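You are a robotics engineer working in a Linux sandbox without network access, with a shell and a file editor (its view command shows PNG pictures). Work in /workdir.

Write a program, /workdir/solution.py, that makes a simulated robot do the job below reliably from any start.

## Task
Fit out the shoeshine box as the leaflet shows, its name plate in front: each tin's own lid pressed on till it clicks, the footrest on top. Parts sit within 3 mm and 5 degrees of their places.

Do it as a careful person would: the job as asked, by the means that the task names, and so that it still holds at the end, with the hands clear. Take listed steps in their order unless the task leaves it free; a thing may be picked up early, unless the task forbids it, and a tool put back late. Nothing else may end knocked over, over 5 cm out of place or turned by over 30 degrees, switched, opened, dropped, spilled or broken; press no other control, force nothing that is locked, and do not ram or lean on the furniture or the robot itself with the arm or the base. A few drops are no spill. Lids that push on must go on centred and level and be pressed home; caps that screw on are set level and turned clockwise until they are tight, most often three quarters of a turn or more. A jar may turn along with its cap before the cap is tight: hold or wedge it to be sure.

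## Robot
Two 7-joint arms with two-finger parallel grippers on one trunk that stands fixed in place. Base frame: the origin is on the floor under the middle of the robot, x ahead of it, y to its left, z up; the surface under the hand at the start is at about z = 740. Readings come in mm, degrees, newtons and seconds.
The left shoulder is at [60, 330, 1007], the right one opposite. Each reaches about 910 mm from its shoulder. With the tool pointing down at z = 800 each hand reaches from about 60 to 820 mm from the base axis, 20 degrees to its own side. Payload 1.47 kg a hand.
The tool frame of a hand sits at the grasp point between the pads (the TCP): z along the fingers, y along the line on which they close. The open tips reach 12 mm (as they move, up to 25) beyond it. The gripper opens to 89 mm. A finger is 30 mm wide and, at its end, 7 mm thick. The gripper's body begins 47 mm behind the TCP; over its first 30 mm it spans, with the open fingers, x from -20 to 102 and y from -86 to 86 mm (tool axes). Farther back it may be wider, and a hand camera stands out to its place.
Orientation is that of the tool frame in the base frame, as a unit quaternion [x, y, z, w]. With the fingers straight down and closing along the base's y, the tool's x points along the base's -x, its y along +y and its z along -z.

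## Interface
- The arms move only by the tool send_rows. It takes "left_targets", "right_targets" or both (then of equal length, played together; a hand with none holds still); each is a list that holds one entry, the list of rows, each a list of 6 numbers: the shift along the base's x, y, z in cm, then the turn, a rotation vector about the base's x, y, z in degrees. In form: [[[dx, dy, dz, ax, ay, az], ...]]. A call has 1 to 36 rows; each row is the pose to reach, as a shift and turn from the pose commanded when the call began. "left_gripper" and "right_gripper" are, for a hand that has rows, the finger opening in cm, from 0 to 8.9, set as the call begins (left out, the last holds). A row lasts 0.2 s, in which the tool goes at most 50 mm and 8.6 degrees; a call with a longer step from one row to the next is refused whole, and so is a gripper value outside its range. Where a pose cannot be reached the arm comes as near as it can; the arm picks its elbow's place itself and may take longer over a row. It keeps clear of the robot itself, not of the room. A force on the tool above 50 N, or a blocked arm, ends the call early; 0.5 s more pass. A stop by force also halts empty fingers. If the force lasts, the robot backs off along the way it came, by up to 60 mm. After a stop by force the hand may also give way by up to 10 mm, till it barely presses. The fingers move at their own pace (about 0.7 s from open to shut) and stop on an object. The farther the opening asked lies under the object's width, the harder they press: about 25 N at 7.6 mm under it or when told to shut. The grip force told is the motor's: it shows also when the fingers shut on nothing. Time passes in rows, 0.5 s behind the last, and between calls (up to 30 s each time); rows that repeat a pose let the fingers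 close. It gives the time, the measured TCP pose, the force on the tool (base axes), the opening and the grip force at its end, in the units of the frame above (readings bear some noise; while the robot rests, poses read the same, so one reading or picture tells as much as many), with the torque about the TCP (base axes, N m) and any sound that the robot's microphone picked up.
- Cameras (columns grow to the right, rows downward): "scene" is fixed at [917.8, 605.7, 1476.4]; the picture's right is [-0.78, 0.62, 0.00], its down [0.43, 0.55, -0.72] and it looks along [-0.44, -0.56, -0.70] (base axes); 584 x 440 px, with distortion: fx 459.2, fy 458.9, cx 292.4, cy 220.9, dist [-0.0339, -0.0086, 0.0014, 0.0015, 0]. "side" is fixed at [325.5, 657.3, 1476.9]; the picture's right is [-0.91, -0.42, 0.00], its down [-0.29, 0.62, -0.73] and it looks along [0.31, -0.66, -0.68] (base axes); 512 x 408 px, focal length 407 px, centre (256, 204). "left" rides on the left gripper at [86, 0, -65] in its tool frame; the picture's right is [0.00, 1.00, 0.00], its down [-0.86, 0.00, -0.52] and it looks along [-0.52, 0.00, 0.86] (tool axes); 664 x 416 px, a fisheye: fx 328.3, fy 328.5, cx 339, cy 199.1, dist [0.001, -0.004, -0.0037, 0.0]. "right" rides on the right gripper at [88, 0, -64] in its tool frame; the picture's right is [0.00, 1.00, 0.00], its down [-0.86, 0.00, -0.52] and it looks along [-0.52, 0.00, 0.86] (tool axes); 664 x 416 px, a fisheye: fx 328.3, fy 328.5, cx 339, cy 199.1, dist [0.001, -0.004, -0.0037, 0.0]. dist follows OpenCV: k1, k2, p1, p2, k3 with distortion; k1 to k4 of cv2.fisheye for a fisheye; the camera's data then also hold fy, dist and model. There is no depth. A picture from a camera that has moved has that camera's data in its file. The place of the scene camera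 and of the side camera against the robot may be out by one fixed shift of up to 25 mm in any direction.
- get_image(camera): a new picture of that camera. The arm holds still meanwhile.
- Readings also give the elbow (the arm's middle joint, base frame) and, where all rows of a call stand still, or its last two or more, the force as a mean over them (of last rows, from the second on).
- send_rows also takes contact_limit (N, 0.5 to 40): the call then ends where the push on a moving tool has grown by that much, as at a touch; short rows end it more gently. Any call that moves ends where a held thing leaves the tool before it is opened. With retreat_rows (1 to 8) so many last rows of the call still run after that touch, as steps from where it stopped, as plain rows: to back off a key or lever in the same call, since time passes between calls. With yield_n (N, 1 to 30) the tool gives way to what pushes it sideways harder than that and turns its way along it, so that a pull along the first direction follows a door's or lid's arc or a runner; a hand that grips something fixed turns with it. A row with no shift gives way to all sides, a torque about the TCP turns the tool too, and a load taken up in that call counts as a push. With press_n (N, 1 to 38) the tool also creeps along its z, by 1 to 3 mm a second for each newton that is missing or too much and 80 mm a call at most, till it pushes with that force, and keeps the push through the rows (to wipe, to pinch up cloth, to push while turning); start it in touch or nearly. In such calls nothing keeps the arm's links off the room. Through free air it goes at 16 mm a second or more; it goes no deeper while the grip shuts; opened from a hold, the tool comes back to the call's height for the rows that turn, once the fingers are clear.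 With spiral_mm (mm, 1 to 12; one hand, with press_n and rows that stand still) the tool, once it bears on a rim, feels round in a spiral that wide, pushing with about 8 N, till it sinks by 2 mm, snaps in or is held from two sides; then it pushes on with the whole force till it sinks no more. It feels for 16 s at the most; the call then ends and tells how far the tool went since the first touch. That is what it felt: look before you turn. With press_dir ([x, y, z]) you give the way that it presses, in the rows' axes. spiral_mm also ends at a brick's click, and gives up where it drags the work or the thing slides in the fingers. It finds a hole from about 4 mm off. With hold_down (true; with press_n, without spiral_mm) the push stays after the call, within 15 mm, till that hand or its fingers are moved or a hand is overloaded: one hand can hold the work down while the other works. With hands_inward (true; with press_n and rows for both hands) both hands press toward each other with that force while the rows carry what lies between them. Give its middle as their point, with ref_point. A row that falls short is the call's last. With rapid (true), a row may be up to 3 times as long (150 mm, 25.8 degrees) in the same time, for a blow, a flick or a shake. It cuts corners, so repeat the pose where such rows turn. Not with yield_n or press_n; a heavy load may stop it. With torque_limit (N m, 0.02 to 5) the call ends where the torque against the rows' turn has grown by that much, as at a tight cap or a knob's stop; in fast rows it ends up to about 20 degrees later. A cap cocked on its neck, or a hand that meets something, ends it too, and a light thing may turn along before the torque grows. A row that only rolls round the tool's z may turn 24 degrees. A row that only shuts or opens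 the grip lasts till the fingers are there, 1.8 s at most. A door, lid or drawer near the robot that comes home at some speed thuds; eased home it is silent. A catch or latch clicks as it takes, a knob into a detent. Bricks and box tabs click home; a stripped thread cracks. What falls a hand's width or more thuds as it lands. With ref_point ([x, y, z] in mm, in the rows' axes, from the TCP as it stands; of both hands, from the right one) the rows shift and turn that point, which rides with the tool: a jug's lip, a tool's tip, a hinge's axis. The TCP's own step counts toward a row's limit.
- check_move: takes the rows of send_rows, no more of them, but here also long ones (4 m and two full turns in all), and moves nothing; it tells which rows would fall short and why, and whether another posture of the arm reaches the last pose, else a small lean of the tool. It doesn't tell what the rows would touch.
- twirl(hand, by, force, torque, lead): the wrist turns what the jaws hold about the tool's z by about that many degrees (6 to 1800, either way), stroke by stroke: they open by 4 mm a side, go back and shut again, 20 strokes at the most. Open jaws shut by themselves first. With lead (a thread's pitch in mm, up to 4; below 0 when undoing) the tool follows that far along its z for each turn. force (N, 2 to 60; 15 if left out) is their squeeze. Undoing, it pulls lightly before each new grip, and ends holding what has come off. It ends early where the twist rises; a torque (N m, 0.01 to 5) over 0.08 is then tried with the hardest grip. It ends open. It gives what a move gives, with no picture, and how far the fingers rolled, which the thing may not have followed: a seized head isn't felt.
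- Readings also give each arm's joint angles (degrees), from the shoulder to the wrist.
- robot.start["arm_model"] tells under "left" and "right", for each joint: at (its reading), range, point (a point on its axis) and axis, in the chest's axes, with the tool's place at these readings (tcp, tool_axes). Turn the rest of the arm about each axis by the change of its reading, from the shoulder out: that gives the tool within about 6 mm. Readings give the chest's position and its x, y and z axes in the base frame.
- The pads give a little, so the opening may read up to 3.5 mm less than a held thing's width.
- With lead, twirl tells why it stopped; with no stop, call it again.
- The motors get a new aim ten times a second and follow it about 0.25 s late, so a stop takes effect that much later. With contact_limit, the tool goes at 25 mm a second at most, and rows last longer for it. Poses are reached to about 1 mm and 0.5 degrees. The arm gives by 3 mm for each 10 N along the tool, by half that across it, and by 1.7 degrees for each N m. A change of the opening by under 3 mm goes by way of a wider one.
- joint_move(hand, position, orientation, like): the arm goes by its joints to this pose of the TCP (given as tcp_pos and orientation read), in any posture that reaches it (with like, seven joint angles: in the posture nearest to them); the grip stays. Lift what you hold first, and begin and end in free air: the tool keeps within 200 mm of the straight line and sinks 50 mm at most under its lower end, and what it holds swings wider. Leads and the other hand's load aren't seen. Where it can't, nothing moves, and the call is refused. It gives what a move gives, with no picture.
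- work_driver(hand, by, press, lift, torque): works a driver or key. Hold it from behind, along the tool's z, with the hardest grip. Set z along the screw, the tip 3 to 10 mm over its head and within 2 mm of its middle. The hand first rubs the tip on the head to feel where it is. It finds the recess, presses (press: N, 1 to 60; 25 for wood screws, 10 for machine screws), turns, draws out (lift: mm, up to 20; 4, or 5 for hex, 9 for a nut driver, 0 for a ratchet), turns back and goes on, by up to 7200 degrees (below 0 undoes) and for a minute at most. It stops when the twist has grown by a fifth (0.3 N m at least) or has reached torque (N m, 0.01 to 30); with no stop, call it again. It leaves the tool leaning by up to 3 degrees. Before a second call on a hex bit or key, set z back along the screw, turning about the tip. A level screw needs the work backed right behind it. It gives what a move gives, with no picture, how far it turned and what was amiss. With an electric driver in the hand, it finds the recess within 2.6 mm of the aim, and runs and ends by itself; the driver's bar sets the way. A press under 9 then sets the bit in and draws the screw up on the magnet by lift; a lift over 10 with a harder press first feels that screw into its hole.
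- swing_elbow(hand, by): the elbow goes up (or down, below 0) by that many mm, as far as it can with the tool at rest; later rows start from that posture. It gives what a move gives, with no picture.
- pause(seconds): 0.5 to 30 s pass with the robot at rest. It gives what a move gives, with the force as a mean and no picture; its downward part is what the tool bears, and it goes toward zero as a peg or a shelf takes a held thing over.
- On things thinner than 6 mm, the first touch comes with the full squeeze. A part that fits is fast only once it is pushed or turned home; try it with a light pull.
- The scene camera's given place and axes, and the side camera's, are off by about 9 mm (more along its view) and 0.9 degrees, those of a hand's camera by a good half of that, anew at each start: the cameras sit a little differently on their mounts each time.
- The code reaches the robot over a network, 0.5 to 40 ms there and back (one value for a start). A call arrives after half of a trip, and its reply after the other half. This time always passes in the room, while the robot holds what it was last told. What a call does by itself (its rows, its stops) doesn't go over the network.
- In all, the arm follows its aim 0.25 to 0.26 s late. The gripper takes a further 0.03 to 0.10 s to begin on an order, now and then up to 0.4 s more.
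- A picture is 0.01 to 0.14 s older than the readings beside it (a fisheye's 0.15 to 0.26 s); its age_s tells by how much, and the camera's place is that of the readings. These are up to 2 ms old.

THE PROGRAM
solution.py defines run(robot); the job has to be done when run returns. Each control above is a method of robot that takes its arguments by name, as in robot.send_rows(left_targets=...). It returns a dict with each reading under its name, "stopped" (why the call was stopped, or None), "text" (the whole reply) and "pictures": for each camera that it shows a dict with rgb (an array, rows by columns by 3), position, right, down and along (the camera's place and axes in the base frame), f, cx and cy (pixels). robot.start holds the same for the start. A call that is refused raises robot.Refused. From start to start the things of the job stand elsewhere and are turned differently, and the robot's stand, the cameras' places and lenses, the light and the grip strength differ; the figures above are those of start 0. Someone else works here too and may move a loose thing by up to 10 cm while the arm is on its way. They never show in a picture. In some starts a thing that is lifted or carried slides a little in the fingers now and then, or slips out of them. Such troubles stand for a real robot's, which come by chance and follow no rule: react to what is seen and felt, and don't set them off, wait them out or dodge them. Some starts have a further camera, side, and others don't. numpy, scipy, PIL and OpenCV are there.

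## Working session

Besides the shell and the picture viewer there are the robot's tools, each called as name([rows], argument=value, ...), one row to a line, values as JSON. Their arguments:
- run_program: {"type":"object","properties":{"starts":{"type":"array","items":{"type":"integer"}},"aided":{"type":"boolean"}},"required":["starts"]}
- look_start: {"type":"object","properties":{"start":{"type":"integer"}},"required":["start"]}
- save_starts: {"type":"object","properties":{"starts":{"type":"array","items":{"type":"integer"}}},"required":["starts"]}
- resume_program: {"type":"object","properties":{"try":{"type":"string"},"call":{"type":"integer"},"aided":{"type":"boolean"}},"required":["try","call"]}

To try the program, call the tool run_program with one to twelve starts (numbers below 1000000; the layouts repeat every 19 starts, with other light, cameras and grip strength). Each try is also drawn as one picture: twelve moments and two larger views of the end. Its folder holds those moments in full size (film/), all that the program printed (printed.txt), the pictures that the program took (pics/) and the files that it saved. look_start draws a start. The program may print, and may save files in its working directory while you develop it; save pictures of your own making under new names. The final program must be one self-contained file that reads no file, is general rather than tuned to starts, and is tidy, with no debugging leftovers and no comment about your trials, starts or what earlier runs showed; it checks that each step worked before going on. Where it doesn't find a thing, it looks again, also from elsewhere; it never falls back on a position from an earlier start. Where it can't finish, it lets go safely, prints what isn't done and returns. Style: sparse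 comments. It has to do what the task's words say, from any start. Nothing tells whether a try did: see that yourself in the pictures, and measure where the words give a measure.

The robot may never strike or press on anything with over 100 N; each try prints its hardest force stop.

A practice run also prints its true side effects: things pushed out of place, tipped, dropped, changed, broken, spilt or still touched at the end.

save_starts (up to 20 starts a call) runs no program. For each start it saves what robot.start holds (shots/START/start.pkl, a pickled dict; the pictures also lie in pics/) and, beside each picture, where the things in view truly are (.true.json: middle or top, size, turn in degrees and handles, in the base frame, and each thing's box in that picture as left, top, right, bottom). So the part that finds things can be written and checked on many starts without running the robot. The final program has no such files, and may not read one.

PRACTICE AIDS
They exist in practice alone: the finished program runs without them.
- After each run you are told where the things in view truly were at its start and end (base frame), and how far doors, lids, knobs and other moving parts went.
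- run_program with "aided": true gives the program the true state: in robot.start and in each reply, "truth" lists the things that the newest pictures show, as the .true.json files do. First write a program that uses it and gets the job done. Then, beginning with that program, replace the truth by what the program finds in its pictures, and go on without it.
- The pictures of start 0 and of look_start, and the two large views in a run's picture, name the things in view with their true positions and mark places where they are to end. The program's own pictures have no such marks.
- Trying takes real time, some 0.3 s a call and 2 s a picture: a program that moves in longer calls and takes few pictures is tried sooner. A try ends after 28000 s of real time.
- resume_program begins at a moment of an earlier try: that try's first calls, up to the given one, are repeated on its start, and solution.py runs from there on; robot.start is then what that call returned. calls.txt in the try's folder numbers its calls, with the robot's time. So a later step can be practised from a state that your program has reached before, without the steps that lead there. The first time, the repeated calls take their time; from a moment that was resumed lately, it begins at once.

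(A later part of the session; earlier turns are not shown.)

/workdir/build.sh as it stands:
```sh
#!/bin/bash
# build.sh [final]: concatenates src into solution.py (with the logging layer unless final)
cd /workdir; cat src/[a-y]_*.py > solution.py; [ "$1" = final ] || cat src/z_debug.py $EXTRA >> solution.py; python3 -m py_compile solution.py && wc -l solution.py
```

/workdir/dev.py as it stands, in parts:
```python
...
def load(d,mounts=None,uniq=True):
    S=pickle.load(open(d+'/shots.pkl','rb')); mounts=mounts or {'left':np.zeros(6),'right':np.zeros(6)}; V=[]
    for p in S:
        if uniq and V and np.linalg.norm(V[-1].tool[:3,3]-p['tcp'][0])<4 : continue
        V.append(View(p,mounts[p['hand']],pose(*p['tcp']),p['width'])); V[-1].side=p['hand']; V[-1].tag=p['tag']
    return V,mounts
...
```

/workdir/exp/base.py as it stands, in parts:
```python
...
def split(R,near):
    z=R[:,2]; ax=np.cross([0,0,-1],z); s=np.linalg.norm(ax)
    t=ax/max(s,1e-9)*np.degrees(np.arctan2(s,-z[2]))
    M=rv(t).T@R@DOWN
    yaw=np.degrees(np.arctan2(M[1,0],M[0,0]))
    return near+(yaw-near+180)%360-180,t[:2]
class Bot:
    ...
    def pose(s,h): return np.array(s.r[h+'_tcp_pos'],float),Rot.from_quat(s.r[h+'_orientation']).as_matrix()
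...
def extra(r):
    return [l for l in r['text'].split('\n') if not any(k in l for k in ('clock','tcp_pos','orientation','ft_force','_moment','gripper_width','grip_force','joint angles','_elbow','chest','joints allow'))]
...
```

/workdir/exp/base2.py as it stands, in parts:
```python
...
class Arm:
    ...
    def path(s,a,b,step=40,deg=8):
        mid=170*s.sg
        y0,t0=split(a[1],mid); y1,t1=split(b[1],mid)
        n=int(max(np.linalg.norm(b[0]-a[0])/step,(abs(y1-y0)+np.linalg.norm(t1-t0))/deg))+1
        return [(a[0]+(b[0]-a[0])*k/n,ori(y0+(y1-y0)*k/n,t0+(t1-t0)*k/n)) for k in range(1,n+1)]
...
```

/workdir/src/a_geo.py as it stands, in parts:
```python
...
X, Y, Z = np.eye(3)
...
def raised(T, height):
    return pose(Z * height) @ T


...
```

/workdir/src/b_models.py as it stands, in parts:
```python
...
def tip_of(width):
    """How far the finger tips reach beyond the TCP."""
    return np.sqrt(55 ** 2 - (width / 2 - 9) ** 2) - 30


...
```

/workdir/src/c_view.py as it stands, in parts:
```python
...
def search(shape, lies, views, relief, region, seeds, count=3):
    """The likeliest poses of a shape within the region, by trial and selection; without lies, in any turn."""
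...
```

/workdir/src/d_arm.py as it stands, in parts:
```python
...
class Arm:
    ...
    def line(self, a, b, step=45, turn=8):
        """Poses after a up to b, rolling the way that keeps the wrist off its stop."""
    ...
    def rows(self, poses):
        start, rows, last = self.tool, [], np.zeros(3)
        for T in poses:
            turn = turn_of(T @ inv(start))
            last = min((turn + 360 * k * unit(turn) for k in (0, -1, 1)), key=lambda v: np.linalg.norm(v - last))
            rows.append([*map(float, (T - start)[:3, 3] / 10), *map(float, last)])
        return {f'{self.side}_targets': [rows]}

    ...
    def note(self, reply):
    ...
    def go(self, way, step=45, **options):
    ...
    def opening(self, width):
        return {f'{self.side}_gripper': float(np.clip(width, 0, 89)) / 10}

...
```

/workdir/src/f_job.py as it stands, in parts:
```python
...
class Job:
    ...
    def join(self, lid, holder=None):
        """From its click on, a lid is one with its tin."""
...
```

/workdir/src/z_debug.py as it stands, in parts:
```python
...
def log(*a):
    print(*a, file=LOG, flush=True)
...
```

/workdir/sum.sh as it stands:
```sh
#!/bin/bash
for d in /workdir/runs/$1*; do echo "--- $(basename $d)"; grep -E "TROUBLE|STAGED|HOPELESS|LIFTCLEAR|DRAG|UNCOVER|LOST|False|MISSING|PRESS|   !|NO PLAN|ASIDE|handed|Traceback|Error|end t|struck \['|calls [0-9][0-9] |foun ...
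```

run_program(starts=[98,99,100,101,102,103], aided=true)

```text
start 98: the program ran to its end; ended at 1094 s after 580 calls; force stops 0; side effects: none; picture: runs/029_start98/film.png
truly, at the start (base frame, mm): long divider middle [751.0, -67.0, 769.0], turned -90.0 degrees; short divider middle [731.0, 268.0, 769.0], turned -90.0 degrees; footrest post middle [415.0, 216.0, 752.0], turned 157.0 degrees; short divider middle [731.0, -402.0, 769.0], turned -90.0 degrees; footrest post middle [386.0, -372.0, 751.0], turned 71.0 degrees; footrest middle [471.0, -67.0, 757.0], turned -90.0 degrees; small black polish tin middle [503.0, 367.0, 759.0], turned -152.0 degrees; small tan polish tin middle [490.0, 244.0, 759.0], turned -30.0 degrees; small oxblood polish tin middle [501.0, 154.0, 759.0], turned -90.0 degrees; wax dauber middle [778.0, 259.0, 783.0], turned 64.0 degrees; shoe white bottle middle [285.0, 185.0, 786.0], turned -98.0 degrees; small buffing brush middle [644.0, -439.0, 770.0], turned 158.0 degrees; small black polish lid middle [501.0, -370.0, 754.0], turned -90.0 degrees; small tan polish lid middle [501.0, -288.0, 754.0], turned -90.0 degrees; small oxblood polish lid middle [501.0, -452.0, 754.0], turned -90.0 degrees; shoeshine box middle [616.0, -67.0, 774.0], turned -90.0 degrees
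truly, at the end (base frame, mm): long divider middle [616.0, -67.0, 777.0], turned -90.0 degrees; short divider middle [617.0, -22.0, 777.0], turned 0.0 degrees; footrest post middle [616.0, 81.0, 834.0], turned 0.0 degrees; short divider middle [617.0, -112.0, 777.0], turned 0.0 degrees; footrest post middle [617.0, -215.0, 834.0], turned 180.0 degrees; footrest middle [617.0, -67.0, 900.0], turned -90.0 degrees; small black polish tin middle [574.0, 23.0, 767.0], turned 156.0 degrees; small tan polish tin middle [573.0, -67.0, 767.0], turned -58.0 degrees; small oxblood polish tin middle [573.0, -158.0, 767.0], turned -97.0 degrees; wax dauber middle [659.0, 23.0, 791.0], turned 7.0 degrees; shoe white bottle middle [659.0, -67.0, 803.0], turned 25.0 degrees; small buffing brush middle [661.0, -157.0, 778.0], turned -90.0 degrees; small black polish lid middle [574.0, 23.0, 775.0], turned -37.0 degrees; small tan polish lid middle [573.0, -67.0, 775.0], turned -57.0 degrees; small oxblood polish lid middle [573.0, -158.0, 775.0], turned -28.0 degrees
The box is fitted out.

start 99: the program ran to its end; ended at 1261 s after 691 calls; force stops 0; side effects: none; picture: runs/029_start99/film.png
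truly, at the start (base frame, mm): long divider middle [751.0, -67.0, 769.0], turned -90.0 degrees; short divider middle [731.0, 268.0, 769.0], turned -90.0 degrees; footrest post middle [310.0, 179.0, 746.0], turned -24.0 degrees; short divider middle [731.0, -402.0, 769.0], turned -90.0 degrees; footrest post middle [401.0, -391.0, 751.0], turned -126.0 degrees; footrest middle [471.0, -67.0, 757.0], turned -90.0 degrees; small black polish tin middle [501.0, 318.0, 759.0], turned -90.0 degrees; small tan polish tin middle [501.0, 236.0, 759.0], turned -90.0 degrees; small oxblood polish tin middle [501.0, 154.0, 759.0], turned -90.0 degrees; wax dauber middle [669.0, 345.0, 783.0], turned 133.0 degrees; shoe white bottle middle [838.0, 172.0, 795.0], turned 89.0 degrees; small buffing brush middle [645.0, -412.0, 770.0], turned 83.0 degrees; small black polish lid middle [489.0, -389.0, 754.0], turned 162.0 degrees; small tan polish lid middle [501.0, -288.0, 754.0], turned -90.0 degrees; small oxblood polish lid middle [501.0, -488.0, 754.0], turned 52.0 degrees; shoeshine box middle [616.0, -67.0, 774.0], turned -90.0 degrees
truly, at the end (base frame, mm): long divider middle [618.0, -67.0, 777.0], turned -89.0 degrees; short divider middle [618.0, -22.0, 777.0], turned 0.0 degrees; footrest post middle [617.0, 81.0, 834.0], turned 0.0 degrees; short divider middle [618.0, -112.0, 777.0], turned 0.0 degrees; footrest post middle [620.0, -214.0, 834.0], turned -180.0 degrees; footrest middle [618.0, -67.0, 900.0], turned -89.0 degrees; small black polish tin middle [574.0, 22.0, 767.0], turned -136.0 degrees; small tan polish tin middle [575.0, -69.0, 767.0], turned -120.0 degrees; small oxblood polish tin middle [577.0, -157.0, 767.0], turned -10.0 degrees;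 wax dauber middle [661.0, 24.0, 791.0], turned 115.0 degrees; shoe white bottle middle [660.0, -67.0, 803.0], turned 0.0 degrees; small buffing brush middle [662.0, -156.0, 778.0], turned -90.0 degrees; small black polish lid middle [574.0, 22.0, 775.0], turned -160.0 degrees; small tan polish lid middle [575.0, -69.0, 775.0], turned -56.0 degrees; small oxblood polish lid middle [577.0, -157.0, 775.0], turned -58.0 degrees
the footrest is no longer where it was
The box is fitted out.

start 100: the program ran to its end; ended at 1074 s after 581 calls; force stops 0; side effects: none; picture: runs/029_start100/film.png
truly, at the start (base frame, mm): long divider middle [751.0, -17.0, 769.0], turned -90.0 degrees; short divider middle [731.0, 318.0, 769.0], turned -90.0 degrees; footrest post middle [487.0, 427.0, 755.0], turned 135.0 degrees; short divider middle [731.0, -352.0, 769.0], turned -90.0 degrees; footrest post middle [689.0, -239.0, 755.0], turned 171.0 degrees; footrest middle [471.0, -17.0, 757.0], turned -90.0 degrees; small black polish tin middle [501.0, 368.0, 759.0], turned -90.0 degrees; small tan polish tin middle [485.0, 293.0, 759.0], turned 66.0 degrees; small oxblood polish tin middle [501.0, 204.0, 759.0], turned -90.0 degrees; wax dauber middle [668.0, 314.0, 783.0], turned 81.0 degrees; shoe white bottle middle [588.0, 346.0, 795.0], turned -4.0 degrees; small buffing brush middle [598.0, -303.0, 770.0], turned 10.0 degrees; small black polish lid middle [501.0, -320.0, 754.0], turned -90.0 degrees; small tan polish lid middle [501.0, -238.0, 754.0], turned -90.0 degrees; small oxblood polish lid middle [494.0, -438.0, 754.0], turned -15.0 degrees; shoeshine box middle [616.0, -17.0, 774.0], turned -90.0 degrees
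truly, at the end (base frame, mm): long divider middle [616.0, -17.0, 777.0], turned -90.0 degrees; short divider middle [616.0, 29.0, 777.0], turned 0.0 degrees; footrest post middle [616.0, 131.0, 834.0], turned 0.0 degrees; short divider middle [617.0, -61.0, 777.0], turned 0.0 degrees; footrest post middle [616.0, -165.0, 834.0], turned -180.0 degrees; footrest middle [616.0, -17.0, 900.0], turned -90.0 degrees; small black polish tin middle [573.0, 73.0, 767.0], turned -111.0 degrees; small tan polish tin middle [573.0, -18.0, 767.0], turned 19.0 degrees; small oxblood polish tin middle [573.0, -108.0, 767.0], turned -115.0 degrees; wax dauber middle [659.0, 73.0, 791.0], turned 63.0 degrees; shoe white bottle middle [659.0, -17.0, 803.0], turned -28.0 degrees; small buffing brush middle [660.0, -105.0, 778.0], turned 90.0 degrees; small black polish lid middle [573.0, 73.0, 775.0], turned 38.0 degrees; small tan polish lid middle [573.0, -18.0, 775.0], turned -57.0 degrees; small oxblood polish lid middle [573.0, -108.0, 775.0], turned 43.0 degrees
The box is fitted out.

start 101: the program ran to its end; ended at 1131 s after 614 calls; force stops 0; side effects: none; picture: runs/029_start101/film.png
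truly, at the start (base frame, mm): long divider middle [751.0, -67.0, 769.0], turned -90.0 degrees; short divider middle [731.0, 268.0, 769.0], turned -90.0 degrees; footrest post middle [444.0, 393.0, 754.0], turned 23.0 degrees; short divider middle [731.0, -402.0, 769.0], turned -90.0 degrees; footrest post middle [646.0, -503.0, 755.0], turned 10.0 degrees; footrest middle [471.0, -67.0, 757.0], turned -90.0 degrees; small black polish tin middle [501.0, 318.0, 759.0], turned -90.0 degrees; small tan polish tin middle [501.0, 236.0, 759.0], turned -90.0 degrees; small oxblood polish tin middle [501.0, 154.0, 759.0], turned -90.0 degrees; wax dauber middle [693.0, 146.0, 783.0], turned -169.0 degrees; shoe white bottle middle [598.0, 451.0, 757.0], turned -178.0 degrees; small buffing brush middle [476.0, -547.0, 766.0], turned -64.0 degrees; small black polish lid middle [501.0, -370.0, 754.0], turned -90.0 degrees; small tan polish lid middle [501.0, -288.0, 754.0], turned -90.0 degrees; small oxblood polish lid middle [501.0, -452.0, 754.0], turned -90.0 degrees; shoeshine box middle [616.0, -67.0, 774.0], turned -90.0 degrees
truly, at the end (base frame, mm): long divider middle [617.0, -67.0, 777.0], turned -90.0 degrees; short divider middle [617.0, -22.0, 777.0], turned 0.0 degrees; footrest post middle [616.0, 80.0, 834.0], turned 0.0 degrees; short divider middle [617.0, -112.0, 777.0], turned 0.0 degrees; footrest post middle [617.0, -214.0, 834.0], turned -180.0 degrees; footrest middle [617.0, -67.0, 900.0], turned -90.0 degrees; small black polish tin middle [574.0, 22.0, 767.0], turned -128.0 degrees; small tan polish tin middle [573.0, -67.0, 767.0], turned -122.0 degrees; small oxblood polish tin middle [574.0, -158.0, 767.0], turned -95.0 degrees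; wax dauber middle [659.0, 24.0, 791.0], turned 170.0 degrees; shoe white bottle middle [660.0, -67.0, 803.0], turned -53.0 degrees; small buffing brush middle [660.0, -156.0, 778.0], turned 90.0 degrees; small black polish lid middle [574.0, 22.0, 776.0], turned -49.0 degrees; small tan polish lid middle [573.0, -67.0, 775.0], turned -57.0 degrees; small oxblood polish lid middle [574.0, -158.0, 775.0], turned -31.0 degrees
The box is fitted out.

start 102: the program ran to its end; ended at 1133 s after 605 calls; force stops 0; side effects: none; picture: runs/029_start102/film.png
truly, at the start (base frame, mm): long divider middle [751.0, -67.0, 769.0], turned -90.0 degrees; short divider middle [731.0, 268.0, 769.0], turned -90.0 degrees; footrest post middle [418.0, 150.0, 753.0], turned 55.0 degrees; short divider middle [731.0, -402.0, 769.0], turned -90.0 degrees; footrest post middle [425.0, -319.0, 752.0], turned -159.0 degrees; footrest middle [471.0, -67.0, 757.0], turned -90.0 degrees; small black polish tin middle [507.0, 357.0, 759.0], turned -18.0 degrees; small tan polish tin middle [501.0, 236.0, 759.0], turned -90.0 degrees; small oxblood polish tin middle [517.0, 167.0, 759.0], turned 116.0 degrees; wax dauber middle [812.0, 259.0, 783.0], turned 72.0 degrees; shoe white bottle middle [310.0, 305.0, 786.0], turned -40.0 degrees; small buffing brush middle [340.0, -77.0, 761.0], turned 159.0 degrees; small black polish lid middle [501.0, -370.0, 754.0], turned -90.0 degrees; small tan polish lid middle [501.0, -288.0, 754.0], turned -90.0 degrees; small oxblood polish lid middle [501.0, -452.0, 754.0], turned -90.0 degrees; shoeshine box middle [616.0, -67.0, 774.0], turned -90.0 degrees
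truly, at the end (base frame, mm): long divider middle [616.0, -68.0, 777.0], turned -90.0 degrees; short divider middle [616.0, -23.0, 777.0], turned 0.0 degrees; footrest post middle [616.0, 80.0, 834.0], turned 0.0 degrees; short divider middle [617.0, -113.0, 777.0], turned 0.0 degrees; footrest post middle [617.0, -215.0, 834.0], turned -180.0 degrees; footrest middle [617.0, -68.0, 900.0], turned -90.0 degrees; small black polish tin middle [574.0, 23.0, 767.0], turned -67.0 degrees; small tan polish tin middle [574.0, -68.0, 767.0], turned -121.0 degrees; small oxblood polish tin middle [574.0, -158.0, 767.0], turned 115.0 degrees; wax dauber middle [660.0, 22.0, 791.0], turned 16.0 degrees; shoe white bottle middle [659.0, -69.0, 803.0], turned 55.0 degrees; small buffing brush middle [660.0, -159.0, 778.0], turned -90.0 degrees; small black polish lid middle [574.0, 23.0, 775.0], turned -35.0 degrees; small tan polish lid middle [574.0, -68.0, 775.0], turned 33.0 degrees; small oxblood polish lid middle [574.0, -158.0, 775.0], turned -31.0 degrees
the post is no longer where it was
The box is fitted out.

start 103: the program ran to its end; ended at 1205 s after 657 calls; force stops 0; side effects: none; picture: runs/029_start103/film.png
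truly, at the start (base frame, mm): long divider middle [801.0, -17.0, 769.0], turned -90.0 degrees; short divider middle [781.0, 318.0, 769.0], turned -90.0 degrees; footrest post middle [437.0, 257.0, 751.0], turned 69.0 degrees; short divider middle [781.0, -352.0, 769.0], turned -90.0 degrees; footrest post middle [662.0, -222.0, 826.0], turned 80.0 degrees; footrest middle [521.0, -17.0, 757.0], turned -90.0 degrees; small black polish tin middle [436.0, 426.0, 750.0], turned -176.0 degrees; small tan polish tin middle [551.0, 286.0, 759.0], turned -90.0 degrees; small oxblood polish tin middle [551.0, 204.0, 759.0], turned -90.0 degrees; wax dauber middle [714.0, 340.0, 783.0], turned 163.0 degrees; shoe white bottle middle [686.0, 259.0, 795.0], turned 5.0 degrees; small buffing brush middle [350.0, -170.0, 761.0], turned 102.0 degrees; small black polish lid middle [551.0, -320.0, 754.0], turned -90.0 degrees; small tan polish lid middle [551.0, -238.0, 754.0], turned -90.0 degrees; small oxblood polish lid middle [537.0, -447.0, 754.0], turned 13.0 degrees
truly, at the end (base frame, mm): long divider middle [665.0, -17.0, 777.0], turned -90.0 degrees; short divider middle [665.0, 28.0, 777.0], turned 0.0 degrees; footrest post middle [666.0, 130.0, 834.0], turned 0.0 degrees; short divider middle [666.0, -63.0, 777.0], turned 0.0 degrees; footrest post middle [664.0, -165.0, 834.0], turned 0.0 degrees; footrest middle [665.0, -18.0, 900.0], turned -90.0 degrees; small black polish tin middle [622.0, 73.0, 767.0], turned 125.0 degrees; small tan polish tin middle [622.0, -17.0, 767.0], turned -127.0 degrees; small oxblood polish tin middle [622.0, -108.0, 767.0], turned -24.0 degrees; wax dauber middle [709.0, 74.0, 791.0], turned 95.0 degrees; shoe white bottle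 middle [708.0, -16.0, 803.0], turned -14.0 degrees; small buffing brush middle [708.0, -107.0, 778.0], turned 90.0 degrees; small black polish lid middle [622.0, 73.0, 775.0], turned -29.0 degrees; small tan polish lid middle [622.0, -17.0, 775.0], turned -87.0 degrees; small oxblood polish lid middle [622.0, -108.0, 775.0], turned 161.0 degrees
The box is fitted out.
```

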